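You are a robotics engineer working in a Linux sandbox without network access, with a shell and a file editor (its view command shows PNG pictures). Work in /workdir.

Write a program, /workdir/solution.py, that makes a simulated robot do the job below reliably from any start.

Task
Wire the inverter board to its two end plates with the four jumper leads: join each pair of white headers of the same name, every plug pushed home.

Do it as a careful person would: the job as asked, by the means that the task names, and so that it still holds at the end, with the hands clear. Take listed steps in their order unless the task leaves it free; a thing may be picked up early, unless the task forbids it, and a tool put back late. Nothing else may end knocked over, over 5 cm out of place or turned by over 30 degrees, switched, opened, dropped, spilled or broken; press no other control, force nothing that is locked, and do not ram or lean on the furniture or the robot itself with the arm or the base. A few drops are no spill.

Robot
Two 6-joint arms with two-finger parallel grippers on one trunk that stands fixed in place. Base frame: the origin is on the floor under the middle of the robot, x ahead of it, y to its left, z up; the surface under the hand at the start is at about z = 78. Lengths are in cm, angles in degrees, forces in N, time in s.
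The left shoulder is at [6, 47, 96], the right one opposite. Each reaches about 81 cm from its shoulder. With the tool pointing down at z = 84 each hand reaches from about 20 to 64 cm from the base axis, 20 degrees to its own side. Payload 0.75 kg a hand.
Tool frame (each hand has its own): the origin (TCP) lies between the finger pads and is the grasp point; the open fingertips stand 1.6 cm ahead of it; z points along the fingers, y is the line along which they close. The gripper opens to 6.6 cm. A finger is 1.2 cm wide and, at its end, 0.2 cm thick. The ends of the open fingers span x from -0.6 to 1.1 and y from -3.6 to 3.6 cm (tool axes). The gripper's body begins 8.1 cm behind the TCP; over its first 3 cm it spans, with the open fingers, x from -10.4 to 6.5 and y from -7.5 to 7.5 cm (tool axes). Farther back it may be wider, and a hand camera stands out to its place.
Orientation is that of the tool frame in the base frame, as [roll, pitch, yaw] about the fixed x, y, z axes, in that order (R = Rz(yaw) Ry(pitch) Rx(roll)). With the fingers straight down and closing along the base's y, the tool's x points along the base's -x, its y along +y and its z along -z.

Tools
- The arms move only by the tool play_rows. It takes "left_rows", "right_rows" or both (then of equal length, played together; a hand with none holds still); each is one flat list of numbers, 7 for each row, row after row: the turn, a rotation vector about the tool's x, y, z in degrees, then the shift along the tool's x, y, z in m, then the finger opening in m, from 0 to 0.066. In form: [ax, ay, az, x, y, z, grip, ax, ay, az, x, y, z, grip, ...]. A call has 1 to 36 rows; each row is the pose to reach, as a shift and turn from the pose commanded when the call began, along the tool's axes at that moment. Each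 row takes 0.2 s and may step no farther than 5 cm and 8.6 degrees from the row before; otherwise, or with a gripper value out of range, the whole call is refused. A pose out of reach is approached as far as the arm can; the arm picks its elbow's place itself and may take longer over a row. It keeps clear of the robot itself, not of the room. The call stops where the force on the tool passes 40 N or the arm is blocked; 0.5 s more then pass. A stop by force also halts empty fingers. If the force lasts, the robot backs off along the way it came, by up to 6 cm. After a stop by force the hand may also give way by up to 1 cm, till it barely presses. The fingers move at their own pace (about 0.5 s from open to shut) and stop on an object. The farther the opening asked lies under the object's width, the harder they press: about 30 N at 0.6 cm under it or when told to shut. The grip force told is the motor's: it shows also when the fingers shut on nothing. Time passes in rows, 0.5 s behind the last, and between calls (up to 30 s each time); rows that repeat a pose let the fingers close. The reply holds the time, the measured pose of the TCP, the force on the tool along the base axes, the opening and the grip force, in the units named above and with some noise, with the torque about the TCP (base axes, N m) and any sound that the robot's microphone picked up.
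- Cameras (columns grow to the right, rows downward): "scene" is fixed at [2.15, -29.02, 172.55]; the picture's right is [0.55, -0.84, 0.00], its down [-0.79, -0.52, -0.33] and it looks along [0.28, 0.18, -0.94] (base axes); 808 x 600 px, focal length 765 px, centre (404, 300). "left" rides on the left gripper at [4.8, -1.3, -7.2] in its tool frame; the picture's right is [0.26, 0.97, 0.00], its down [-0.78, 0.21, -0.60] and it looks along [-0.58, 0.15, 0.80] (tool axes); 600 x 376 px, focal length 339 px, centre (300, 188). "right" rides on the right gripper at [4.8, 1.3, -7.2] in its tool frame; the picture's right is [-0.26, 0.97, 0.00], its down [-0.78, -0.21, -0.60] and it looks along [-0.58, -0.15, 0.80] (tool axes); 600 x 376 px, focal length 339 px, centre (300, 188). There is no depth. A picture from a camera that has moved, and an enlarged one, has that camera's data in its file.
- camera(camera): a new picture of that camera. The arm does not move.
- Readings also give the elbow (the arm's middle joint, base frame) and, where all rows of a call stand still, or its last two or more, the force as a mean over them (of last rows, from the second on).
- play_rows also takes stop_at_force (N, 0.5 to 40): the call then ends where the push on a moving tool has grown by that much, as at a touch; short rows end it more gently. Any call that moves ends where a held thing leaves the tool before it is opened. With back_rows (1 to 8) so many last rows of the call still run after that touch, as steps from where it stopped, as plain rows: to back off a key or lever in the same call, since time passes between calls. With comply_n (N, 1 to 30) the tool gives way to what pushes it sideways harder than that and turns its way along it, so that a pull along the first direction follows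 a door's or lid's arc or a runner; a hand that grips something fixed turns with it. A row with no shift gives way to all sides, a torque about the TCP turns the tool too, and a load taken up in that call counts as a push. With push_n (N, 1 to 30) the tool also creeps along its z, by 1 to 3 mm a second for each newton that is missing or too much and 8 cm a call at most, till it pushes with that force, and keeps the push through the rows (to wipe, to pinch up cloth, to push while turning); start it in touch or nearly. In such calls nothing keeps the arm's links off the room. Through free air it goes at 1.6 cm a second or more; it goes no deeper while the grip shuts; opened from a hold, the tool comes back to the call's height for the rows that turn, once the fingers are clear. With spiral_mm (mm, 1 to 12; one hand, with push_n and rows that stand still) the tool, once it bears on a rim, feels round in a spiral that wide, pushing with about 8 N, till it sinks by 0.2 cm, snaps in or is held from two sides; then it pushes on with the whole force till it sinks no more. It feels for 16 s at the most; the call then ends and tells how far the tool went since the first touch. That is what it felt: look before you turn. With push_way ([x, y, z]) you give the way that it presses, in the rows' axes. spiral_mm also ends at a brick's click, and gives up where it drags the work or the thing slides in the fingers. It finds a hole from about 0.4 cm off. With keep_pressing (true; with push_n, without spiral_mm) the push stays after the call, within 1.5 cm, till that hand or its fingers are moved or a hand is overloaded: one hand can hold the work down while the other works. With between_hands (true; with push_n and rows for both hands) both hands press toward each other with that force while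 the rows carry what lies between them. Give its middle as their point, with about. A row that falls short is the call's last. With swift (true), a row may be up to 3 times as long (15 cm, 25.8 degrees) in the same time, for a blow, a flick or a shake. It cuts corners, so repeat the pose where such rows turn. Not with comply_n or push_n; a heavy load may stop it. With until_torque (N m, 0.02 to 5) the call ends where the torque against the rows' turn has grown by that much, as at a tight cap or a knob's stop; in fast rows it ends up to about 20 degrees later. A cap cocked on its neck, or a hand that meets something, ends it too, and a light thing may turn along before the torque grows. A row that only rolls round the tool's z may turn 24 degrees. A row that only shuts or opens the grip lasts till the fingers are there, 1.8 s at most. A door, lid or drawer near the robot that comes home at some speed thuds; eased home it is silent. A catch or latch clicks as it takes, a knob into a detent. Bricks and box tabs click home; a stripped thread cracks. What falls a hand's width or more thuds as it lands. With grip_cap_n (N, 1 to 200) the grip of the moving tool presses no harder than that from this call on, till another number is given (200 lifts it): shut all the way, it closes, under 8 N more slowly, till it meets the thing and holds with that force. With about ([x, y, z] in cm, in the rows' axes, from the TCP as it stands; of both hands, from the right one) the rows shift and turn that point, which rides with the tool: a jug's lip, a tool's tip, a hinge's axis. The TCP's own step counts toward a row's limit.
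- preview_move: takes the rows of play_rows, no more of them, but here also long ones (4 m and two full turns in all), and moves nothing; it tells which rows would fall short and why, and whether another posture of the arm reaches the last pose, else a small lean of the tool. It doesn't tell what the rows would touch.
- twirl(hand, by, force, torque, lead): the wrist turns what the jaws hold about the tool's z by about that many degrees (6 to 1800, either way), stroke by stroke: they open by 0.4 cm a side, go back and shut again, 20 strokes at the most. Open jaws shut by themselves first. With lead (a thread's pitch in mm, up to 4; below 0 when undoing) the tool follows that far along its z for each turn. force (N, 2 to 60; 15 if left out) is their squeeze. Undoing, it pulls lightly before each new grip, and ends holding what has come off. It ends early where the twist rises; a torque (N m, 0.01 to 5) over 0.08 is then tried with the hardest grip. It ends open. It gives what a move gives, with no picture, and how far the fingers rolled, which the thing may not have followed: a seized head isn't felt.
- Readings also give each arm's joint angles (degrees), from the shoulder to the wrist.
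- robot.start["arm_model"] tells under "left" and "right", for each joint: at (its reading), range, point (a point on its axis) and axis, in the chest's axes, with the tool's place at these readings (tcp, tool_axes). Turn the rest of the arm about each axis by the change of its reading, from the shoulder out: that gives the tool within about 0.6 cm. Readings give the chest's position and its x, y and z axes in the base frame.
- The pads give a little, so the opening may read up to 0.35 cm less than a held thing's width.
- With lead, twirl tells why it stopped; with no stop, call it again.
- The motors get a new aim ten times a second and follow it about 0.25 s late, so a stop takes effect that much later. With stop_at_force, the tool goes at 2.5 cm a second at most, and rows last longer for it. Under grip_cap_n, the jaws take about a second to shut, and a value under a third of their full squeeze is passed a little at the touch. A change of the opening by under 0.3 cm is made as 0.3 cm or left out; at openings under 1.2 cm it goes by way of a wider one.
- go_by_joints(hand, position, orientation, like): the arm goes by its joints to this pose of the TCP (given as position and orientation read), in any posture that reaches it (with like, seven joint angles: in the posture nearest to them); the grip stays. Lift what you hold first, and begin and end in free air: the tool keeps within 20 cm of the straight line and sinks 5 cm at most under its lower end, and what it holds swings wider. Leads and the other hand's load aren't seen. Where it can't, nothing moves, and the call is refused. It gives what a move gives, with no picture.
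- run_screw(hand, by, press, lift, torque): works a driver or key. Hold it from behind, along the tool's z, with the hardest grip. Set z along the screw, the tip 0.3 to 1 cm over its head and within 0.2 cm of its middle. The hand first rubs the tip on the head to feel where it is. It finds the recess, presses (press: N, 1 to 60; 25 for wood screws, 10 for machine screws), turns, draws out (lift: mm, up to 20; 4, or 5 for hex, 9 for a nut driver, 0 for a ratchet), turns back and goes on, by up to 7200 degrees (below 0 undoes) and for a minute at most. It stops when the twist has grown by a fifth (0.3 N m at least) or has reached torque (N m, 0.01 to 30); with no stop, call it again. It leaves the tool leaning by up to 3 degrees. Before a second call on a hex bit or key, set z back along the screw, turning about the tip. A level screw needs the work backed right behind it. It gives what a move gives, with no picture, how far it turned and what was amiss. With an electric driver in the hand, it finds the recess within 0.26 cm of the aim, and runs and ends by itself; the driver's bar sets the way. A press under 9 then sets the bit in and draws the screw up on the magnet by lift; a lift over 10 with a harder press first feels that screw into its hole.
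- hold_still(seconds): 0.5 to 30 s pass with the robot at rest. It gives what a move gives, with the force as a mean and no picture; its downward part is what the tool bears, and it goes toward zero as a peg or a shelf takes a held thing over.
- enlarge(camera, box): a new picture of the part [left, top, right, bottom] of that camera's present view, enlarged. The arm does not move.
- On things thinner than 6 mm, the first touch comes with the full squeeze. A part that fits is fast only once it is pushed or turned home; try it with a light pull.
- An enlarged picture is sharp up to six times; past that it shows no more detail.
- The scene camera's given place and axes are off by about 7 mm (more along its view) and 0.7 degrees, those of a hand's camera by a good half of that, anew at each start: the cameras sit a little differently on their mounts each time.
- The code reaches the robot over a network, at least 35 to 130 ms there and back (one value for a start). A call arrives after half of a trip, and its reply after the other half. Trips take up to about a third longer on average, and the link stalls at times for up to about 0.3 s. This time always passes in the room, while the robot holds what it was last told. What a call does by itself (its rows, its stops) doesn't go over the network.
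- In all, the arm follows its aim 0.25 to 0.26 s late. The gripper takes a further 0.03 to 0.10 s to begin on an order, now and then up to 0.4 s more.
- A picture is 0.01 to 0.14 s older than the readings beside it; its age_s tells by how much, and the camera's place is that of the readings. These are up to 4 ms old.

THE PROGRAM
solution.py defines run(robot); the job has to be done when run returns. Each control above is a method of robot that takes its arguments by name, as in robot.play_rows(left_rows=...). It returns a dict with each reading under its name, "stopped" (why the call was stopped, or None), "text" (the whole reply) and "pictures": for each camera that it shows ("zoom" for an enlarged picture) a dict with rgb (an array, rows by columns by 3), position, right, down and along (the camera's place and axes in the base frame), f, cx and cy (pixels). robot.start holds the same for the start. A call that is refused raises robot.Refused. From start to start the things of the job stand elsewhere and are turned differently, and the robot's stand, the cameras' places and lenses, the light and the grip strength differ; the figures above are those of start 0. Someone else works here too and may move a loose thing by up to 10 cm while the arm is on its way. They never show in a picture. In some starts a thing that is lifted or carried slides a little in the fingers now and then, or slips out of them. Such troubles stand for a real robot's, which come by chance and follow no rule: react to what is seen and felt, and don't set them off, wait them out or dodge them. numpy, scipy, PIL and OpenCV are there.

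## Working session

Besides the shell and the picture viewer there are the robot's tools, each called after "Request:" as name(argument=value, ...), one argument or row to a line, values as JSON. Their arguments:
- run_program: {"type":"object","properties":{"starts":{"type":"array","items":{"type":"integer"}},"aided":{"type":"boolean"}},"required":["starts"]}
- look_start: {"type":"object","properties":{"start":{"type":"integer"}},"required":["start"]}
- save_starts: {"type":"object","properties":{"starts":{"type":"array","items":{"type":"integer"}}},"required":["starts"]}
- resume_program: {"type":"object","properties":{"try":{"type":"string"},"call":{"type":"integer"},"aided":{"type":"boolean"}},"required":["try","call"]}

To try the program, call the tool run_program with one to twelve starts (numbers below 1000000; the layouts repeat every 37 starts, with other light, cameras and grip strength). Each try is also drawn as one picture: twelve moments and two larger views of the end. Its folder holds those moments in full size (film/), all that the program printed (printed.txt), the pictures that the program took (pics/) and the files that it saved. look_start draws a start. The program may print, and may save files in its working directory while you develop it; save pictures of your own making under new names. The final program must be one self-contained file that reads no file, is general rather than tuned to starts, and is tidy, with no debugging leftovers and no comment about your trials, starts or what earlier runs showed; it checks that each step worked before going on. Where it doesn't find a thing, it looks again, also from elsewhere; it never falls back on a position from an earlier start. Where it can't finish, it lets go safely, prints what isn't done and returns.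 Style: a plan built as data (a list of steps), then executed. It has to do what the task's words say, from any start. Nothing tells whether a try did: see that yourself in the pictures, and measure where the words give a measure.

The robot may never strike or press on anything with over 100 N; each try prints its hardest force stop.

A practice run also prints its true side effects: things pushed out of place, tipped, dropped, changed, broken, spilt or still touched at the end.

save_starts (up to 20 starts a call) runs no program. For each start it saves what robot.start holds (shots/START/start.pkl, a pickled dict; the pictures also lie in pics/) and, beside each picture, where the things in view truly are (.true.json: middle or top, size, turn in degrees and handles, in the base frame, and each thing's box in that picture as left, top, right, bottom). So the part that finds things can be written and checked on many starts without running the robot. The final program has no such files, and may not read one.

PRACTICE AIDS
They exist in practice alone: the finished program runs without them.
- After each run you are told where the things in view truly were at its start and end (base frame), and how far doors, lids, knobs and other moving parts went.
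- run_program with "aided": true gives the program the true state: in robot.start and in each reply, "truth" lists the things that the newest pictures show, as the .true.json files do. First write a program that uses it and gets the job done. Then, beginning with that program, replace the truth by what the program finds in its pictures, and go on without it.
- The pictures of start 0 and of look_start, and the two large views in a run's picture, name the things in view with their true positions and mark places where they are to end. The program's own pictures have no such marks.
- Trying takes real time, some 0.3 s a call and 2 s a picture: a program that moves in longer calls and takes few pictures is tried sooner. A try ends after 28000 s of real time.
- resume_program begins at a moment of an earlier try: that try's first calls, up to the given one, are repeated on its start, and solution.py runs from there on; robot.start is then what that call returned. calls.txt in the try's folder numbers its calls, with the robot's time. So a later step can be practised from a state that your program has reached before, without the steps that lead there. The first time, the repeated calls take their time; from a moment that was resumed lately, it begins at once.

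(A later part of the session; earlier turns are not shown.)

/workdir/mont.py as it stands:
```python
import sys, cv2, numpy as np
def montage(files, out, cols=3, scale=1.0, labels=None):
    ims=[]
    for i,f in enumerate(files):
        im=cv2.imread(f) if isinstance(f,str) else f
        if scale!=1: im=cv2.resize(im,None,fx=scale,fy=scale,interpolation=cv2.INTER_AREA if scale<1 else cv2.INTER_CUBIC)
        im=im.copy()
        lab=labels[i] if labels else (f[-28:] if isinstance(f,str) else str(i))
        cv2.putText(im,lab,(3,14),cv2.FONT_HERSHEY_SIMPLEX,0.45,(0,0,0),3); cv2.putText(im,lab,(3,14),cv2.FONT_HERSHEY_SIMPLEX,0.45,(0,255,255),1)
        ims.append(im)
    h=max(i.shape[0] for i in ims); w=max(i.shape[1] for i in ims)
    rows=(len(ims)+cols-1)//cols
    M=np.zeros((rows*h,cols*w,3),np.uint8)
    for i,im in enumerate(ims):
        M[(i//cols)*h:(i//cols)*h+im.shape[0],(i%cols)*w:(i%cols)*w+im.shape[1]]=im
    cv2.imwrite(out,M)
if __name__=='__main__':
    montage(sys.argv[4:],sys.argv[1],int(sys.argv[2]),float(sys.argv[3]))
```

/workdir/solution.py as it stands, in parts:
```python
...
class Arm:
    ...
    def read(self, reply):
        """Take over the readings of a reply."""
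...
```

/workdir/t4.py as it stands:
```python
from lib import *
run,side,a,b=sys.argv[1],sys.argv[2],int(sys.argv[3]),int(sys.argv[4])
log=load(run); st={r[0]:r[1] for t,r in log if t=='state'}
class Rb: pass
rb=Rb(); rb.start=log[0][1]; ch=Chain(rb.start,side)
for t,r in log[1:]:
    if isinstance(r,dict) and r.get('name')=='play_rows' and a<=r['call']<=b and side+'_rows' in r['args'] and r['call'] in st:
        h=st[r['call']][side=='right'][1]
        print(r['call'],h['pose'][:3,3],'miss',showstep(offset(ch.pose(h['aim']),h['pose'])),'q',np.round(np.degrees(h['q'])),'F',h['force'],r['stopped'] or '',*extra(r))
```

```bash
cd /workdir && sed -i "s#f='src/#f='#; /subprocess/d; s#s=open(f).read().replace(\(.*\)); open(f,'w').write(s)#s=open('src/'+f).read().replace(\1); open('src/'+f,'w').write(s)#" tmp/e.py && PYTHONPATH=. python3 tmp/e.py && grep -n -A6 "def limit_lean" src/74_plug.py && grep -n "limit_lean\|def see_header" src/*.py && diff -r tmp/src_051 src; ./build.sh && python3 -c "import ast;ast.parse(open('solution.py').read())"
```

```text
21:    def limit_lean(self):
22-        """Find the flattest that the bench and the joints let the tool lie with the plug in the header."""
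23-        leans = range(26, 70, 2)
24-        self.least_lean = next((lean for lean in leans if self.hand.reach(self.target @ SEATED @ grasp(lean)) > 6), leans[0])
25-
26-    def see_header(self, slot, back, wide):
27-        """Measure the header's pose from so far back along the line of sight; tells whether it was found."""
src/74_plug.py:21:    def limit_lean(self):
src/74_plug.py:26:    def see_header(self, slot, back, wide):
src/74_plug.py:48:            self.limit_lean()
src/74_plug.py:206:        self.limit_lean()
src/74_plug.py:249:            self.limit_lean()
diff -r tmp/src_051/72_take.py src/72_take.py
4c4
<     def plan_grasp(self, plug, opening, slot=None, begun=None):
---
>     def plan_grasp(self, plug, opening, slot=None, begun=None, drift=(0, 0, 0)):
7a8
>         drift is how far everything round the plug seems to have shifted as the hand came near.
9c10
<         hand, (fast, wires), to_jig = self.hand, self.obstacles(), inverse(self.jig)
---
>         hand, (fast, wires), to_jig = self.hand, self.obstacles(), inverse(shift(drift) @ self.jig)
17c18
<                 room_there = hand.room(to_jig @ self.header(slot) @ SEATED @ grasp(lean), FIXTURES)
---
>                 room_there = hand.room(shift(SLOTS[slot] * Y) @ SEATED @ grasp(lean), FIXTURES)
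80c81
<         hand = self.hand
---
>         hand, expected = self.hand, plug
83c84
<             cost, *way = self.plan_grasp(plug, opening, slot, begun)
---
>             cost, *way = self.plan_grasp(plug, opening, slot, begun, offset(expected, plug)[:3])
diff -r tmp/src_051/74_plug.py src/74_plug.py
18c18
<             tilt = turn(Y, max(9, short)) @ turn(X, -6 * sign) @ frame(SEATED[:3, :3])
---
>             tilt = turn(Y, max(9, short + 5)) @ turn(X, -6 * sign) @ frame(SEATED[:3, :3])
21,27c21,24
<     def find_least_lean(self):
<         """The flattest that the tool may lie with the plug in the header."""
<         for lean in range(20, 70, 2):
<             T = self.target @ SEATED @ grasp(lean)
<             if self.hand.reach(T) > 6 and self.hand.room(inverse(self.jig) @ T, FIXTURES) > 0.9:
<                 return lean
<         raise Trouble('the header is out of reach')
---
>     def limit_lean(self):
>         """Find the flattest that the bench and the joints let the tool lie with the plug in the header."""
>         leans = range(26, 70, 2)
>         self.least_lean = next((lean for lean in leans if self.hand.reach(self.target @ SEATED @ grasp(lean)) > 6), leans[0])
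50a48
>             self.limit_lean()
208c206
<         self.least_lean = self.find_least_lean()
---
>         self.limit_lean()
251c249
<             self.least_lean = self.find_least_lean()
---
>             self.limit_lean()
```

Request:
run_program(
  starts=[61,46,48,53,31,47],
)

```text
start 61: the program ran to its end; ended at 596 s after 498 calls; force stops 0; side effects: none; picture: runs/052_start61/film.png
truly, at the start (base frame, cm): jumper lead middle [31.0, 8.9, 78.2]; white jumper plug middle [37.5, 16.9, 78.4], turned 151.0 degrees; white jumper plug middle [22.4, 3.1, 78.4], turned -66.0 degrees; jumper lead middle [29.2, -28.0, 78.2]; white jumper plug middle [26.2, -17.9, 78.4], turned -164.0 degrees; white jumper plug middle [32.1, -38.0, 78.4], turned 16.0 degrees; jumper lead middle [32.5, 3.0, 78.3]; white jumper plug middle [31.1, 13.3, 78.4], turned -165.0 degrees; white jumper plug middle [32.1, -7.4, 78.4], turned -7.0 degrees; jumper lead middle [34.9, -23.4, 78.2]; white jumper plug middle [33.6, -13.0, 78.4], turned -173.0 degrees; white jumper plug middle [36.3, -33.8, 78.4], turned 7.0 degrees; wiring chart middle [53.1, 1.5, 84.2], turned -90.0 degrees; fan plate of the leaning inverter of the left stac middle [61.4, 6.1, 79.8], turned -90.0 degrees; ink pad middle [59.0, 18.8, 78.8], turned -90.0 degrees; fan rotor of the leaning inverter of the left stac middle [62.7, 6.1, 80.4], turned to 0.0 degrees (shut 0.0, open 360.0)
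truly, at the end (base frame, cm): jumper lead middle [39.3, 4.9, 85.6]; white jumper plug middle [38.8, 10.0, 80.7], turned -90.0 degrees; white jumper plug middle [38.8, 0.0, 80.7], turned -89.0 degrees; jumper lead middle [39.5, -20.9, 85.5]; white jumper plug middle [38.8, -16.0, 80.7], turned -90.0 degrees; white jumper plug middle [38.8, -26.0, 80.7], turned -90.0 degrees; jumper lead middle [26.6, 3.3, 78.2]; white jumper plug middle [21.9, 12.7, 77.8], turned -153.0 degrees; white jumper plug middle [31.0, -6.2, 78.4], turned 24.0 degrees; jumper lead middle [39.3, -16.9, 85.6]; white jumper plug middle [38.8, -12.0, 80.7], turned -90.0 degrees; white jumper plug middle [38.8, -22.0, 80.7], turned -91.0 degrees; ink pad middle [59.0, 18.8, 78.8], turned -90.0 degrees; red rocker switch of the inverter in work middle [61.8, -33.3, 79.8], turned to -11.0 degrees (shut -11.0, open 11.0); wiring chart middle [53.1, 1.5, 84.2], turned -90.0 degrees
truly, parts that move: fan rotor of the leaning inverter of the left stac turns from 0 (shut) to 360 (open) degrees: 0 at the start, 0 to 0 on the way, 0 at the end; red rocker switch of the inverter in work turns from -11 (shut) to 11 (open) degrees: -11 at the start, -11 to -11 on the way, -11 at the end; fan rotor of the flat inverter of the left stack turns from 0 (shut) to 360 (open) degrees: 0 at the start, 0 to 0 on the way, 0 at the end
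first_end ('left', 1): the fingers do not get round the plug
first_end ('left', 1): the left hand cannot reach [29.6 -2.1 82.4]
first_end ('left', 1): the fingers do not get round the plug
first_end ('left', 1): no loose lead was found within reach
first_end ('left', 1): the left hand cannot reach [29.5 -2.1 82.5]
first_end ('left', 1): the plug is out of reach
first_end ('left', 1): no loose lead was found within reach
first_end ('left', 1): the plug is out of reach
first_end ('left', 1): the fingers do not get round the plug
not done: header 2 from the left has no plug that is home
not done: header 4 from the left has no plug that is home

start 46: the program ran to its end; ended at 482 s after 425 calls; force stops 0; side effects: none; picture: runs/052_start46/film.png
truly, at the start (base frame, cm): jumper lead middle [27.5, 9.9, 78.2]; white jumper plug middle [26.5, 20.4, 78.4], turned -175.0 degrees; white jumper plug middle [28.4, -0.5, 78.4], turned 5.0 degrees; jumper lead middle [27.2, -15.5, 78.2]; white jumper plug middle [27.3, -5.0, 78.4], turned 179.0 degrees; white jumper plug middle [27.0, -26.0, 78.4], turned -1.0 degrees; jumper lead middle [31.1, 10.3, 78.2]; white jumper plug middle [29.5, 20.7, 78.4], turned -171.0 degrees; white jumper plug middle [32.7, -0.1, 78.4], turned 9.0 degrees; jumper lead middle [34.8, -22.4, 78.2]; white jumper plug middle [32.0, -12.3, 78.4], turned -164.0 degrees; white jumper plug middle [37.6, -32.5, 78.4], turned 16.0 degrees; wiring chart middle [53.1, 6.5, 84.2], turned -90.0 degrees; route card middle [53.8, -13.0, 78.1], turned -87.0 degrees; red rocker switch of the inverter in work middle [61.8, -28.3, 79.8], turned to -11.0 degrees (shut -11.0, open 11.0); red battery cable middle [64.1, 6.0, 82.4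]
truly, at the end (base frame, cm): jumper lead middle [39.5, 6.0, 85.6]; white jumper plug middle [38.8, 11.0, 80.7], turned -90.0 degrees; white jumper plug middle [38.8, 1.0, 80.7], turned -90.0 degrees; jumper lead middle [39.6, -16.0, 85.5]; white jumper plug middle [38.8, -11.0, 80.7], turned -90.0 degrees; white jumper plug middle [38.8, -21.0, 80.7], turned -90.0 degrees; jumper lead middle [39.6, 10.0, 85.5]; white jumper plug middle [38.8, 15.0, 80.7], turned -90.0 degrees; white jumper plug middle [38.8, 5.0, 80.7], turned -90.0 degrees; jumper lead middle [39.4, -12.1, 85.5]; white jumper plug middle [38.8, -7.0, 80.7], turned -90.0 degrees; white jumper plug middle [38.8, -17.0, 80.8], turned -90.0 degrees; ink pad middle [59.0, 23.8, 78.8], turned -90.0 degrees; wiring chart middle [53.1, 6.5, 84.2], turned -90.0 degrees; red rocker switch of the inverter in work middle [61.8, -28.3, 79.8], turned to -11.0 degrees (shut -11.0, open 11.0)
truly, parts that move: red rocker switch of the inverter in work turns from -11 (shut) to 11 (open) degrees: -11 at the start, -11 to -11 on the way, -11 at the end

start 48: the program ran to its end; ended at 457 s after 423 calls; force stops 0; side effects: none; picture: runs/052_start48/film.png
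truly, at the start (base frame, cm): jumper lead middle [26.3, 6.2, 78.2]; white jumper plug middle [26.8, 16.6, 78.4], turned 177.0 degrees; white jumper plug middle [25.8, -4.3, 78.4], turned -3.0 degrees; jumper lead middle [27.4, -25.7, 78.2]; white jumper plug middle [26.5, -15.3, 78.4], turned -175.0 degrees; white jumper plug middle [28.2, -36.2, 78.4], turned 5.0 degrees; jumper lead middle [32.9, 8.3, 78.2]; white jumper plug middle [31.9, 18.8, 78.4], turned -175.0 degrees; white jumper plug middle [33.9, -2.1, 78.4], turned 5.0 degrees; jumper lead middle [32.1, -24.0, 78.2]; white jumper plug middle [32.6, -13.5, 78.4], turned 177.0 degrees; white jumper plug middle [31.5, -34.4, 78.4], turned -3.0 degrees; wiring chart middle [53.1, 1.5, 84.2], turned -90.0 degrees; fan plate of the leaning inverter of the left stac middle [61.4, 6.1, 79.8], turned -90.0 degrees; ink pad middle [59.0, 18.8, 78.8], turned -90.0 degrees; red battery cable middle [64.1, 1.0, 82.4]
truly, at the end (base frame, cm): jumper lead middle [39.6, 4.9, 85.5]; white jumper plug middle [38.8, 10.0, 80.7], turned -90.0 degrees; white jumper plug middle [38.8, 0.0, 80.8], turned -90.0 degrees; jumper lead middle [39.8, -21.0, 85.5]; white jumper plug middle [38.8, -16.0, 80.7], turned -90.0 degrees; white jumper plug middle [38.8, -26.0, 80.7], turned -90.0 degrees; jumper lead middle [39.5, 1.0, 85.6]; white jumper plug middle [38.8, 6.0, 80.7], turned -90.0 degrees; white jumper plug middle [38.8, -4.0, 80.7], turned -90.0 degrees; jumper lead middle [39.5, -17.0, 85.6]; white jumper plug middle [38.8, -12.0, 80.8], turned -90.0 degrees; white jumper plug middle [38.8, -22.0, 80.7], turned -90.0 degrees; ink pad middle [59.0, 18.8, 78.8], turned -90.0 degrees; wiring chart middle [53.1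, 1.5, 84.2], turned -90.0 degrees
truly, parts that move: red rocker switch of the inverter in work turns from -11 (shut) to 11 (open) degrees: -11 at the start, -11 to -11 on the way, -11 at the end

start 53: the program ran to its end; ended at 460 s after 413 calls; force stops 0; side effects: none; picture: runs/052_start53/film.png
truly, at the start (base frame, cm): jumper lead middle [35.9, 17.9, 78.2]; white jumper plug middle [36.2, 28.4, 78.4], turned 178.0 degrees; white jumper plug middle [35.6, 7.4, 78.4], turned -2.0 degrees; jumper lead middle [43.2, -12.7, 78.2]; white jumper plug middle [38.9, -3.1, 78.4], turned -155.0 degrees; white jumper plug middle [47.0, -22.4, 78.4], turned 18.0 degrees; jumper lead middle [41.5, 18.1, 78.2]; white jumper plug middle [42.4, 28.5, 78.4], turned 175.0 degrees; white jumper plug middle [40.6, 7.6, 78.4], turned -5.0 degrees; jumper lead middle [42.1, -7.2, 78.4]; white jumper plug middle [43.8, 3.1, 78.4], turned 172.0 degrees; white jumper plug middle [40.3, -17.6, 78.4], turned -10.0 degrees; wiring chart middle [63.1, 11.5, 84.2], turned -90.0 degrees; terminal knob middle [67.7, 18.5, 79.1], turned -90.0 degrees; ink pad middle [69.0, 28.8, 78.8], turned -90.0 degrees; fan plate of the leaning inverter of the left stac middle [71.4, 16.1, 79.8], turned -90.0 degrees
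truly, at the end (base frame, cm): jumper lead middle [49.4, 10.9, 85.6]; white jumper plug middle [48.8, 16.0, 80.7], turned -90.0 degrees; white jumper plug middle [48.8, 6.0, 80.7], turned -90.0 degrees; jumper lead middle [49.4, -11.0, 85.6]; white jumper plug middle [48.8, -6.0, 80.7], turned -90.0 degrees; white jumper plug middle [48.8, -16.0, 80.7], turned -91.0 degrees; jumper lead middle [49.6, 14.9, 85.5]; white jumper plug middle [48.8, 20.0, 80.7], turned -90.0 degrees; white jumper plug middle [48.8, 10.0, 80.7], turned -90.0 degrees; jumper lead middle [49.4, -7.0, 85.6]; white jumper plug middle [48.8, -2.0, 80.7], turned -90.0 degrees; white jumper plug middle [48.8, -12.0, 80.7], turned -90.0 degrees; ink pad middle [69.0, 28.8, 78.8], turned -90.0 degrees; wiring chart middle [63.1, 11.5, 84.2], turned -90.0 degrees; red rocker switch of the inverter in work middle [71.8, -23.3, 79.8], turned to -11.0 degrees (shut -11.0, open 11.0); terminal knob middle [67.7, 18.5, 79.1], turned -90.0 degrees
truly, parts that move: red rocker switch of the inverter in work turns from -11 (shut) to 11 (open) degrees: -11 at the start, -11 to -11 on the way, -11 at the end

start 31: the program ran to its end; ended at 558 s after 504 calls; force stops 0; side effects: none; picture: runs/052_start31/film.png
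truly, at the start (base frame, cm): jumper lead middle [34.6, 19.6, 78.2]; white jumper plug middle [34.7, 30.1, 78.4], turned 178.0 degrees; white jumper plug middle [34.7, 9.1, 78.4], turned 1.0 degrees; jumper lead middle [32.4, -12.2, 78.2]; white jumper plug middle [31.0, -1.8, 78.4], turned -173.0 degrees; white jumper plug middle [33.7, -22.6, 78.4], turned 7.0 degrees; jumper lead middle [34.1, 13.3, 78.4]; white jumper plug middle [36.6, 23.5, 78.4], turned 166.0 degrees; white jumper plug middle [31.8, 3.1, 78.4], turned -12.0 degrees; jumper lead middle [37.5, -12.1, 78.2]; white jumper plug middle [35.2, -1.9, 78.4], turned -167.0 degrees; white jumper plug middle [39.8, -22.3, 78.4], turned 13.0 degrees; wiring chart middle [58.1, 11.5, 84.2], turned -90.0 degrees; route card middle [58.8, -8.0, 78.1], turned -87.0 degrees; ink pad middle [64.0, 28.8, 78.8], turned -90.0 degrees; red battery cable middle [69.1, 11.0, 82.4]
truly, at the end (base frame, cm): jumper lead middle [44.8, 14.9, 85.5]; white jumper plug middle [43.8, 20.0, 80.7], turned -90.0 degrees; white jumper plug middle [43.8, 10.0, 80.7], turned -90.0 degrees; jumper lead middle [44.5, -11.0, 85.6]; white jumper plug middle [43.8, -6.0, 80.7], turned -90.0 degrees; white jumper plug middle [43.8, -16.0, 80.7], turned -90.0 degrees; jumper lead middle [44.5, 10.9, 85.6]; white jumper plug middle [43.8, 16.0, 80.7], turned -90.0 degrees; white jumper plug middle [43.8, 6.0, 80.7], turned -90.0 degrees; jumper lead middle [44.3, -7.0, 85.6]; white jumper plug middle [43.8, -2.0, 80.7], turned -90.0 degrees; white jumper plug middle [43.8, -12.0, 80.7], turned -90.0 degrees; ink pad middle [64.0, 28.8, 78.8], turned -90.0 degrees; red rocker switch of the inverter in work middle [66.8, -23.3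, 79.8], turned to -11.0 degrees (shut -11.0, open 11.0); wiring chart middle [58.1, 11.5, 84.2], turned -90.0 degrees; outlet plate of the inverter in work middle [68.8, -26.5, 79.1], turned 90.0 degrees
truly, parts that move: red rocker switch of the inverter in work turns from -11 (shut) to 11 (open) degrees: -11 at the start, -11 to -11 on the way, -11 at the end
first_end ('left', 1): the fingers do not get round the plug
first_end ('left', 1): the fingers do not get round the plug

start 47: the program ran to its end; ended at 509 s after 404 calls; force stops 0; side effects: none; picture: runs/052_start47/film.png
truly, at the start (base frame, cm): jumper lead middle [27.1, 5.5, 78.2]; white jumper plug middle [27.4, 16.0, 78.4], turned 178.0 degrees; white jumper plug middle [26.8, -5.0, 78.4], turned -2.0 degrees; jumper lead middle [29.4, -23.2, 78.2]; white jumper plug middle [29.9, -12.7, 78.4], turned 177.0 degrees; white jumper plug middle [28.8, -33.7, 78.4], turned -3.0 degrees; jumper lead middle [33.9, 6.9, 78.2]; white jumper plug middle [35.4, 17.2, 78.4], turned 171.0 degrees; white jumper plug middle [32.3, -3.5, 78.4], turned -9.0 degrees; jumper lead middle [35.4, -26.0, 78.2]; white jumper plug middle [33.5, -15.7, 78.4], turned -170.0 degrees; white jumper plug middle [37.3, -36.3, 78.4], turned 10.0 degrees; wiring chart middle [53.1, 1.5, 84.2], turned -90.0 degrees; terminal knob middle [57.7, 3.7, 79.1], turned -90.0 degrees; terminal knob middle [57.7, 8.5, 79.1], turned -90.0 degrees; fan plate of the leaning inverter of the left stac middle [61.4, 6.1, 79.8], turned -90.0 degrees
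truly, at the end (base frame, cm): jumper lead middle [39.5, 1.0, 85.5]; white jumper plug middle [38.8, 6.0, 80.7], turned -90.0 degrees; white jumper plug middle [38.8, -4.0, 80.7], turned -90.0 degrees; jumper lead middle [39.4, -20.9, 85.6]; white jumper plug middle [38.8, -16.0, 80.7], turned -90.0 degrees; white jumper plug middle [38.8, -26.0, 80.7], turned -90.0 degrees; jumper lead middle [39.7, 5.0, 85.4]; white jumper plug middle [38.8, 10.0, 80.7], turned -90.0 degrees; white jumper plug middle [38.8, 0.0, 80.7], turned -90.0 degrees; jumper lead middle [38.1, -15.0, 82.7]; white jumper plug middle [38.8, -12.0, 80.7], turned -90.0 degrees; white jumper plug middle [38.8, -22.0, 80.7], turned -90.0 degrees; ink pad middle [59.0, 18.8, 78.8], turned -90.0 degrees; wiring chart middle [53.1, 1.5, 84.2], turned -90.0 degrees; red rocker switch of the inverter in work middle [61.8, -33.3, 79.8], turned to -11.0 degrees (shut -11.0, open 11.0); terminal knob middle [57.7, 8.5, 79.1], turned -90.0 degrees
truly, parts that move: red rocker switch of the inverter in work turns from -11 (shut) to 11 (open) degrees: -11 at the start, -11 to -11 on the way, -11 at the end
```

```bash
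cd /workdir && awk -F'[][]' '$2>=123 && $2<=300' runs/052_start61/trace.txt | cut -c1-260 | head -120; echo; grep -n -B22 -A12 "TROUBLE" runs/052_start31/trace.txt | cut -c1-260 | head -80
```

```text
[124] seat 0.88 [ 0.05  0.1  -0.11 -0.14  0.09 -0.06] 0.02 0.74 [ 60.1  132.09 128.81]
[132] jig 0.83 [41.49 -6.   80.86  1.   -0.46  4.47]
[132] leads 4 [(array([-12.,  12.]), 2, 0.76, 0)]
[132] options [(0.88, array([-16.79,  21.09]), False), (6.49, array([-7.84,  2.08]), False)]
[132] grasp 0.02 42 0
[134] plug 0.79 [ 0.5   1.95 -0.03 -1.97 -2.89 -2.79]
[134] grasp -0.8 42 0
[136] plug 0.89 [-0.26 -0.08 -0.07  0.65  0.54 -0.43]
[139] plug 0.87 [ 0.02 -0.01 -0.    0.07 -0.07  0.08]
[139] landed [ 0.41  0.12 -0.6 ]
[141] plug 0.88 [-0.   -0.    0.02  0.    0.06 -0.01]
[141] landed [ 0.42  0.13 -0.6 ]
[143] plug 0.88 [-0.    0.   -0.01  0.04  0.03  0.01]
[143] landed [ 0.42  0.13 -0.6 ]
[145] plug 0.89 [0.02 0.02 0.04 0.   0.04 0.03]
[145] landed [ 0.4   0.12 -0.63]
[145] TROUBLE the fingers do not get round the plug
[156] jig 0.74 [40.93 -5.86 80.83  1.08 -0.58  4.39]
[156] leads 5 [(array([-10., -20.]), 2, 0.67, 0), (array([ -3., -15.]), 2, 0.64, 0), (array([-12.,  12.]), 1, 0.0, 0)]
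[156] options [(6.61, array([-7.88,  2.03]), False)]
[156] grasp 2.55 42 0
[159] plug 0.86 [ 0.16 -0.25 -0.52 -1.51  0.06 -1.03]
[159] grasp 1.93 42 0
first_end ('left', 1): the left hand cannot reach [29.6 -2.1 82.4]
[159] TROUBLE the left hand cannot reach [29.6 -2.1 82.4]
[168] jig 0.78 [41.84 -6.27 80.87  0.76 -0.23  4.45]
[168] leads 4 [(array([-12.,  12.]), 2, 0.7, 0), (array([-10., -20.]), 1, 0.0, 0)]
[168] options [(5.83, array([-16.75,  21.22]), False), (11.67, array([-7.83,  2.11]), False)]
[168] grasp 0.01 42 0
[170] plug 0.83 [ 0.46  1.88 -0.12 -1.72 -2.27 -3.21]
[170] grasp -0.8 42 0
[172] plug 0.89 [-0.21 -0.11 -0.07  0.63  0.43 -0.36]
[175] plug 0.88 [ 0.01 -0.03  0.02  0.09  0.09  0.07]
[175] landed [ 0.43  0.07 -0.53]
[177] plug 0.88 [-0.01  0.05 -0.   -0.02  0.02 -0.05]
[177] landed [ 0.45  0.04 -0.48]
[179] plug 0.88 [-0.01  0.01 -0.01 -0.    0.02  0.01]
[179] landed [ 0.45  0.04 -0.47]
[181] plug 0.88 [-0.01 -0.01 -0.01  0.03 -0.04  0.01]
[181] landed [ 0.47  0.05 -0.46]
[181] TROUBLE the fingers do not get round the plug
[194] jig 0.98 [39.56 -6.02 82.57  3.56 -2.22 -0.24]
[194] leads 5 [(array([-10., -20.]), 2, 0.81, 0), (array([ -3., -15.]), 2, 0.61, 0)]
[194] options [(0.47, array([ -6.76, -30.04]), False), (4.62, array([-12.54, -10.1 ]), False), (1.32, array([ -2.61, -25.84]), False), (6.11, array([-5.29, -5.25]), False), (6.23, array([-5.29, -5.25]), True)]
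[194] grasp 0.03 42 0
[196] fingers 0.96 [-0.11  0.12  0.75 -0.17 -0.7  -0.04]
[197] plug 0.82 [-1.84  0.82  0.6  -0.78 -6.23  0.66]
[197] grasp -0.8 42 0
[199] plug 0.91 [ 0.08  0.02  0.2  -0.03  0.35 -0.35]
[202] plug 0.94 [ 0.13 -0.02  0.09 -0.15  0.23  0.09]
[202] landed [-0.03 -0.03 -0.21]
[204] plug 0.93 [ 0.05 -0.02  0.04  0.01 -0.04 -0.05]
[204] landed [-0.06 -0.02 -0.24]
[206] plug 0.94 [ 0.03  0.01 -0.03  0.02  0.01  0.1 ]
[206] landed [-0.03 -0.12  0.09]
[207] grip 0.95 32.6
[208] held 0.92 [-0.04 -0.14 -0.04  0.24  0.12  0.11]
[214] held 0.94 [ 0.01 -0.    0.01  0.37  2.29 -0.05]
[215] header 0.89 [-0.49 -0.41 -0.78  2.39 -0.28 -0.59]
[218] header 0.97 [-0.07 -0.44 -0.23  0.24  2.59  0.49]
[220] mating 0.78 [ 0.    0.   -0.   -0.13 -0.    0.19]
[220] tip [-0.32  0.15  0.45] [ 6.25  9.3  -0.67] 0.95 40 [-6.  -5.   4.7]
[222] tip [-0.02  0.01 -0.02] [ 6.22  9.56 -0.49] 0.95 39 [-3.3 -2.3  8.7]
[225] mating 0.92 [ 0.05 -0.01 -0.01  0.5   2.61  0.87]
[225] tip [-0.04  0.01 -0.2 ] [ 5.34 11.45 -1.03] 0.95 37 [-9.5 -8.9 11.5]
[227] mating 0.87 [ 0.07  0.   -0.01  0.09  2.91 -0.22]
[227] tip [-0.03  0.   -0.27] [0.94 1.82 0.16] 0.95 34 [ 0.8 -2.7  7.7]
[229] tip [ 0.08 -0.01 -0.65] [-0.45  0.8  -0.37] 0.94 32 [-9.4 -6.8 18.1]
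[229] pushed 4 False 0.48 0.92 False
[231] tip [ 0.11 -0.01 -0.9 ] [-0.15 -0.13 -0.11] 0.89 32 [ 2.9  1.3 13.4]
[231] pushed 9 True 0.22 0.87 False
[236] seat 0.96 [ 0.05  0.02 -0.07 -0.04 -0.1   0.1 ] 0.0 0.85 [100.49 210.19 214.95]
[239] jig 0.91 [37.89 -6.71 80.42  3.71  0.01 -0.27] [4 5 6 7]
[240] ends [(array([ 34.66, -10.95,  78.61]), array([-0.46,  0.62, -0.64]), array([-0.87, -0.17,  0.46]), 0.91)] [-3.21 -4.37 -1.53]
[240] grasp 0.53 55 8
[242] plug 0.83 [-1.32  1.29 -0.37 -2.33 -4.96 -1.26]
[242] grasp 0.03 55 8
[244] plug 0.78 [-0.06 -0.16  0.12  0.24  0.71 -0.95]
[247] plug 0.80 [ 0.05 -0.22  0.05  0.55 -1.42  0.57]
[247] landed [-0.15  0.14 -0.12]
[248] grip 0.95 33.2
[249] held 0.81 [-0.04  0.2  -0.08 -3.32  0.98 -1.55]
[252] held 0.87 [-0.02 -0.    0.02  0.07  0.15 -0.09]
[253] header 0.96 [-1.13  1.09 -0.35  3.85 -0.04  1.21]
[256] header 0.98 [ 0.05 -0.11  0.04  0.09 -0.01 -0.06]
[258] mating 0.74 [ 0.   -0.   -0.    0.22 -0.13 -0.03]
[258] tip [-0.19  0.21  0.5 ] [ 5.12  8.86 -0.39] 0.95 56 [-6.3 -7.8  3.3]
[260] tip [-0.09  0.15  0.03] [ 4.76 10.15 -0.52] 0.95 55 [-1.3  3.7 12.2]
[263] tip [-0.07 -0.   -0.19] [ 4.48 10.41 -0.95] 0.95 53 [-5.5 -4.8 11.5]
[265] mating 0.90 [ 0.04 -0.01 -0.01  0.68  3.44 -0.51]
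[265] tip [-0.01  0.01 -0.29] [-0.68  2.68 -0.15] 0.95 50 [-4.4 -3.3 10.3]
[267] mating 0.88 [ 0.03 -0.01 -0.02  0.9   3.01  0.42]
[267] tip [ 0.02 -0.   -0.6 ] [-1.76  2.49 -0.11] 0.95 47 [-3.1 -4.3 16.6]
[267] pushed 4 False 0.64 1.34 False
[269] tip [ 0.   -0.   -0.87] [-0.3   0.97 -0.58] 0.92 46 [-2.1 -1.7 19.1]
[269] pushed 9 True 0.36 1.91 False
[274] seat 0.80 [-0.01  0.07  0.   -0.21  0.13 -0.1 ] 0.03 0.69 [ 82.66 179.66 171.78]
[282] jig 0.98 [39.63 -6.12 82.61  3.41 -2.22 -0.2 ]
[282] leads 3 [(array([ -4., -16.]), 2, 0.76, 0), (array([-12.,  11.]), 1, 0.0, 0)]
[282] options [(3.36, array([ -2.62, -25.85]), False), (2.4, array([ -2.62, -25.85]), True), (7.36, array([-5.29, -5.27]), False), (6.61, array([-5.29, -5.27]), True)]
[282] grasp 0.0 15 0
[284] plug 0.88 [-0.97 -0.53 -0.68 -0.87 -1.35  1.79]
[284] grasp -0.8 15 0
[286] plug 0.96 [-0.21  0.15  0.21 -0.23 -1.99 -0.14]
[289] plug 0.94 [ 0.16 -0.    0.16 -0.04 -1.97  0.48]
[289] landed [-0.2  -0.06 -0.3 ]
[291] plug 0.97 [ 0.07 -0.1   0.   -0.19  1.53 -0.13]
[291] landed [-0.08  0.2  -0.03]
[292] grip 0.95 32.7
first_end ('left', 1): the left hand cannot reach [29.5 -2.1 82.5]

64-[113] pushed 24 False 0.07 0.97 False
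65-[115] tip [ 0.03  0.01 -0.76] [-0.05  1.03 -0.34] 0.64 25 [-3.8  9.2 35.6]
66-[115] pushed 28 False 0.08 0.97 False
67-[120] seat 0.88 [ 0.01 -0.04  0.16 -0.13  0.4  -0.25] -0.0 0.88 [ 92.32 198.39 198.48]
68-[128] jig 0.82 [42.28  2.09 80.51  0.64  0.64 -1.39]
69-[128] leads 4 [(array([-5., 11.]), 2, 0.78, 0)]
70-[128] options [(6.53, array([-10.79,   2.66]), False), (7.02, array([-10.79,   2.66]), True), (18.44, array([-3.76, 21.57]), False), (15.94, array([-3.76, 21.57]), True)]
71-[128] grasp 2.67 33 0
72-[130] plug 0.88 [ 0.03 -0.08 -0.04 -1.93  6.77  1.51]
73-[130] grasp 3.85 26 0
74-[132] plug 0.64 [-0.2   0.05  0.06  0.41  2.83  1.17]
75-[133] plug 0.93 [-0.09  0.04  0.06  0.46  1.56  0.49]
76-[136] plug 0.65 [ 0.05 -0.04  0.02 -0.25 -0.47  0.1 ]
77-[137] plug 0.83 [ 0.25 -0.06  0.03  0.03 -0.65 -1.29]
78-[137] landed [ 0.24 -0.03 -0.54]
79-[139] plug 0.71 [-0.16  0.02 -0.02 -0.32 -0.56  1.08]
80-[139] landed [ 0.34 -0.08 -0.52]
81-[141] plug 0.75 [ 0.05 -0.01  0.   -0.02 -0.9  -0.26]
82-[141] landed [ 0.3  -0.26 -0.46]
83-[143] plug 0.78 [ 0.02 -0.   -0.02 -0.04 -0.69 -0.26]
84-[143] landed [ 0.26 -0.23 -0.45]
85-first_end ('left', 1): the fingers do not get round the plug
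86:[143] TROUBLE the fingers do not get round the plug
87-[155] jig 0.76 [42.67  2.01 80.59  0.63  0.32 -1.4 ]
88-[155] leads 7 [(array([-5., 11.]), 2, 0.79, 0), (array([-11., -14.]), 2, 0.65, 0), (array([ -6., -14.]), 2, 0.63, 0)]
89-[155] options [(11.49, array([-10.82,   2.61]), False), (13.67, array([-10.82,   2.61]), True), (18.29, array([-3.78, 21.54]), False), (15.94, array([-3.78, 21.54]), True)]
90-[155] grasp 2.68 33 0
91-[157] plug 0.87 [ 0.04 -0.09 -0.1  -2.18  6.78  2.83]
92-[157] grasp 3.7 26 0
93-[159] plug 0.65 [-0.2   0.03  0.08  0.39  2.98  0.78]
94-[160] plug 0.90 [-0.1   0.01  0.07  0.43  1.91  0.28]
95-[163] plug 0.65 [ 0.01  0.01  0.01 -0.07 -0.18  0.36]
96-[164] plug 0.89 [ 0.13 -0.01  0.01  0.11 -0.88 -0.56]
97-[164] landed [ 0.36 -0.04 -0.61]
98-[166] plug 0.64 [-0.07 -0.   -0.04 -0.25 -0.29  0.6 ]
99-[166] landed [ 0.41 -0.17 -0.56]
100-[168] plug 0.65 [-0.01  0.01  0.02  0.04  0.01 -0.04]
101-[169] plug 0.88 [ 0.07 -0.01  0.02  0.23 -0.45 -0.67]
102-[169] landed [ 0.32 -0.18 -0.58]
103-[171] plug 0.69 [-0.06 -0.    0.02 -0.28  0.06  0.41]
104-[171] landed [ 0.39 -0.15 -0.61]
105-first_end ('left', 1): the fingers do not get round the plug
106:[171] TROUBLE the fingers do not get round the plug
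107-[182] jig 0.88 [42.03  2.03 80.52  0.52  0.91 -1.43]
108-[182] leads 4 [(array([-5., 11.]), 2, 0.76, 0)]
109-[182] options [(16.48, array([-10.78,   2.7 ]), False), (17.0, array([-10.78,   2.7 ]), True), (18.99, array([-3.74, 21.61]), False), (15.96, array([-3.74, 21.61]), True)]
110-[182] grasp 1.32 -18 0
111-[184] plug 0.77 [ 0.13 -0.57  0.13 -0.9  -0.55 -0.41]
112-[184] grasp 0.52 -18 0
113-[186] plug 0.88 [ 0.07  0.09  0.03  0.64  1.89 -1.23]
114-[189] plug 0.86 [ 0.02  0.02 -0.    0.07  0.44 -0.03]
115-[189] landed [ 0.17 -0.02  0.04]
116-[191] plug 0.84 [-0.01 -0.01  0.01 -0.03 -0.16  0.07]
117-[191] landed [ 0.11 -0.04 -0.02]
118-[192] grip 0.92 33.2
```

```bash
cd /workdir && python3 t4.py 052_start61 left 130 182; ls runs/052_start61/film; cd runs/052_start61 && python3 ../../mont.py /workdir/tmp/m.png 3 0.8 dbg_134_plug.jpg dbg_136_plug.jpg dbg_139_plug.jpg dbg_145_plug.jpg dbg_170_plug.jpg dbg_181_plug.jpg
```

```text
133 [22.55  8.9  82.95] miss [ 0.09 -0.11  0.18 -0.17 -0.63 -0.28] q [ 64.  49.  66.   5. 103.   6.] F [-6.6 14.3  1.7] 
135 [23.77 10.3  80.8 ] miss [ 0.01 -0.06 -0.7   1.05  0.12  0.21] q [64. 47. 72.  1. 96.  5.] F [  7.9 -17.4  -6.4] 
137 [23.45 10.67 79.98] miss [ 0.27 -0.01 -0.23  0.21 -0.16 -0.07] q [64. 47. 74.  1. 94.  6.] F [  6.1 -11.9  -3. ] 
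138 [23.35 10.89 79.6 ] miss [ 0.61 -0.35  0.18 -0.44 -0.76  0.51] q [64. 47. 76.  1. 91.  6.] F [  8.3 -17.    2.3] 
140 [23.35 10.91 79.6 ] miss [ 0.71 -0.78  1.02 -2.02 -1.46  0.02] q [64. 47. 76.  1. 92.  5.] F [ 0.2  2.9 11.6] 
142 [23.35 10.91 79.59] miss [ 0.89 -0.87  1.36 -2.03 -1.52  0.25] q [64. 46. 76.  1. 91.  6.] F [  9.3 -14.1  14.8] 
144 [23.35 10.92 79.59] miss [ 1.07 -1.06  1.6  -2.14 -2.01  0.71] q [64. 46. 77.  1. 91.  6.] F [  9.4 -15.   18.8] 
146 [23.34 10.9  79.62] miss [-0.01 -0.02  0.03  0.    0.   -0.1 ] q [64. 46. 77.  1. 91.  6.] F [-4.8 10.9  1.1] 
147 [23.35 10.89 79.63] miss [ 0.01 -0.01  0.01 -0.   -0.   -0.  ] q [64. 46. 77.  1. 91.  6.] F [-6.2 10.1  1. ] 
148 [23.36 10.87 79.63] miss [ 0.02 -0.03  0.01 -0.   -0.   -0.  ] q [64. 46. 76.  1. 91.  6.] F [-5.8  9.6  0.8] 
149 [24.01  9.63 81.69] miss [ 0.02 -0.06  0.26 -0.36 -0.23 -0.19] q [64. 47. 71.  1. 96.  6.] F [-7.4 13.4  2.1] 
150 [ 22.82  18.14 104.  ] miss [-0.03 -0.23 -0.2   0.13 -0.26 -0.01] q [ 61.  -2.  97.  -3.  89. -29.] F [ 5.2 -9.6  4.9] 
157 [29.66 -2.91 85.25] miss [ 0.26 -0.2   0.71 -0.42 -0.58  0.16] q [  66.   28.  102.  -18.   10. -152.] F [-1.5 -1.2  3.9] 
158 [29.66 -2.61 82.79] miss [ 0.24 -0.31  0.75 -0.57 -0.5   0.31] q [  65.   31.  104.  -20.    5. -156.] F [ 0.3 -3.3  4.1] 
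160 [29.63 -2.48 82.64] miss [-0.03  0.13 -0.15  0.38  0.13  0.06] q [  65.   31.  104.  -20.    6. -157.] F [-0.1  2.5  0.3] 
161 [29.61 -2.44 82.6 ] miss [-0.02  0.04 -0.04  0.29 -0.1  -0.21] q [  65.   31.  104.  -19.    6. -157.] F [-1.1  3.1 -1. ] 
162 [29.61 -2.45 82.61] miss [-0.02  0.03 -0.03  0.2  -0.15 -0.21] q [  65.   31.  104.  -20.    6. -157.] F [-0.8  2.9 -0.7] 
163 [29.02 -0.9  84.21] miss [ 0.27 -0.04 -0.65  0.49 -0.04  0.3 ] q [  65.   26.  107.  -19.    7. -158.] F [  3.8 -11.1  -8. ] 
164 [ 26.24  33.67 104.01] miss [-0.13  0.09 -0.49 -0.06  0.35 -0.53] q [ 36. -20. 115.  -4.  88. -53.] F [ 0.9 -0.4 -5.8] 
169 [22.49  9.22 83.09] miss [ 0.02  0.04  0.29 -0.39 -0.61 -0.14] q [ 64.  47.  68.   5. 101.   5.] F [-8.  14.2  2. ] 
171 [23.72 10.3  80.82] miss [-0.01 -0.06 -0.63  0.79  0.4   0.09] q [64. 47. 72.  1. 96.  4.] F [  7.7 -17.7  -5.4] 
173 [23.51 10.6  80.12] miss [ 0.37 -0.11 -0.04  0.03 -0.18 -0.08] q [64. 47. 74.  1. 94.  6.] F [ 4.4 -8.5 -0.7] 
174 [23.23 10.94 79.6 ] miss [ 0.56 -0.35  0.26 -0.53 -0.73  0.37] q [64. 46. 76.  1. 91.  6.] F [  7.7 -15.8   3. ] 
176 [23.22 11.   79.61] miss [ 0.55 -0.71  0.99 -1.92 -1.49 -0.13] q [64. 47. 76.  1. 92.  5.] F [ 0.4 -1.8 10.8] 
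178 [23.23 11.   79.6 ] miss [ 0.56 -0.82  1.38 -1.69 -1.11 -0.36] q [64. 46. 76.  1. 91.  5.] F [  6.  -13.   16.1] 
180 [23.23 11.01 79.61] miss [ 0.69 -0.98  1.64 -1.91 -1.4   0.13] q [64. 46. 77.  1. 91.  5.] F [  6.5 -12.3  19.9] 
182 [23.22 10.98 79.62] miss [-0.01 -0.03  0.01  0.04 -0.07 -0.06] q [64. 46. 76.  1. 91.  6.] F [-5.5 10.8  0.6] 
00_0s.png
01_35s.png
02_65s.png
03_90s.png
04_113s.png
05_143s.png
06_208s.png
07_259s.png
08_320s.png
09_400s.png
10_502s.png
11_596s.png
```

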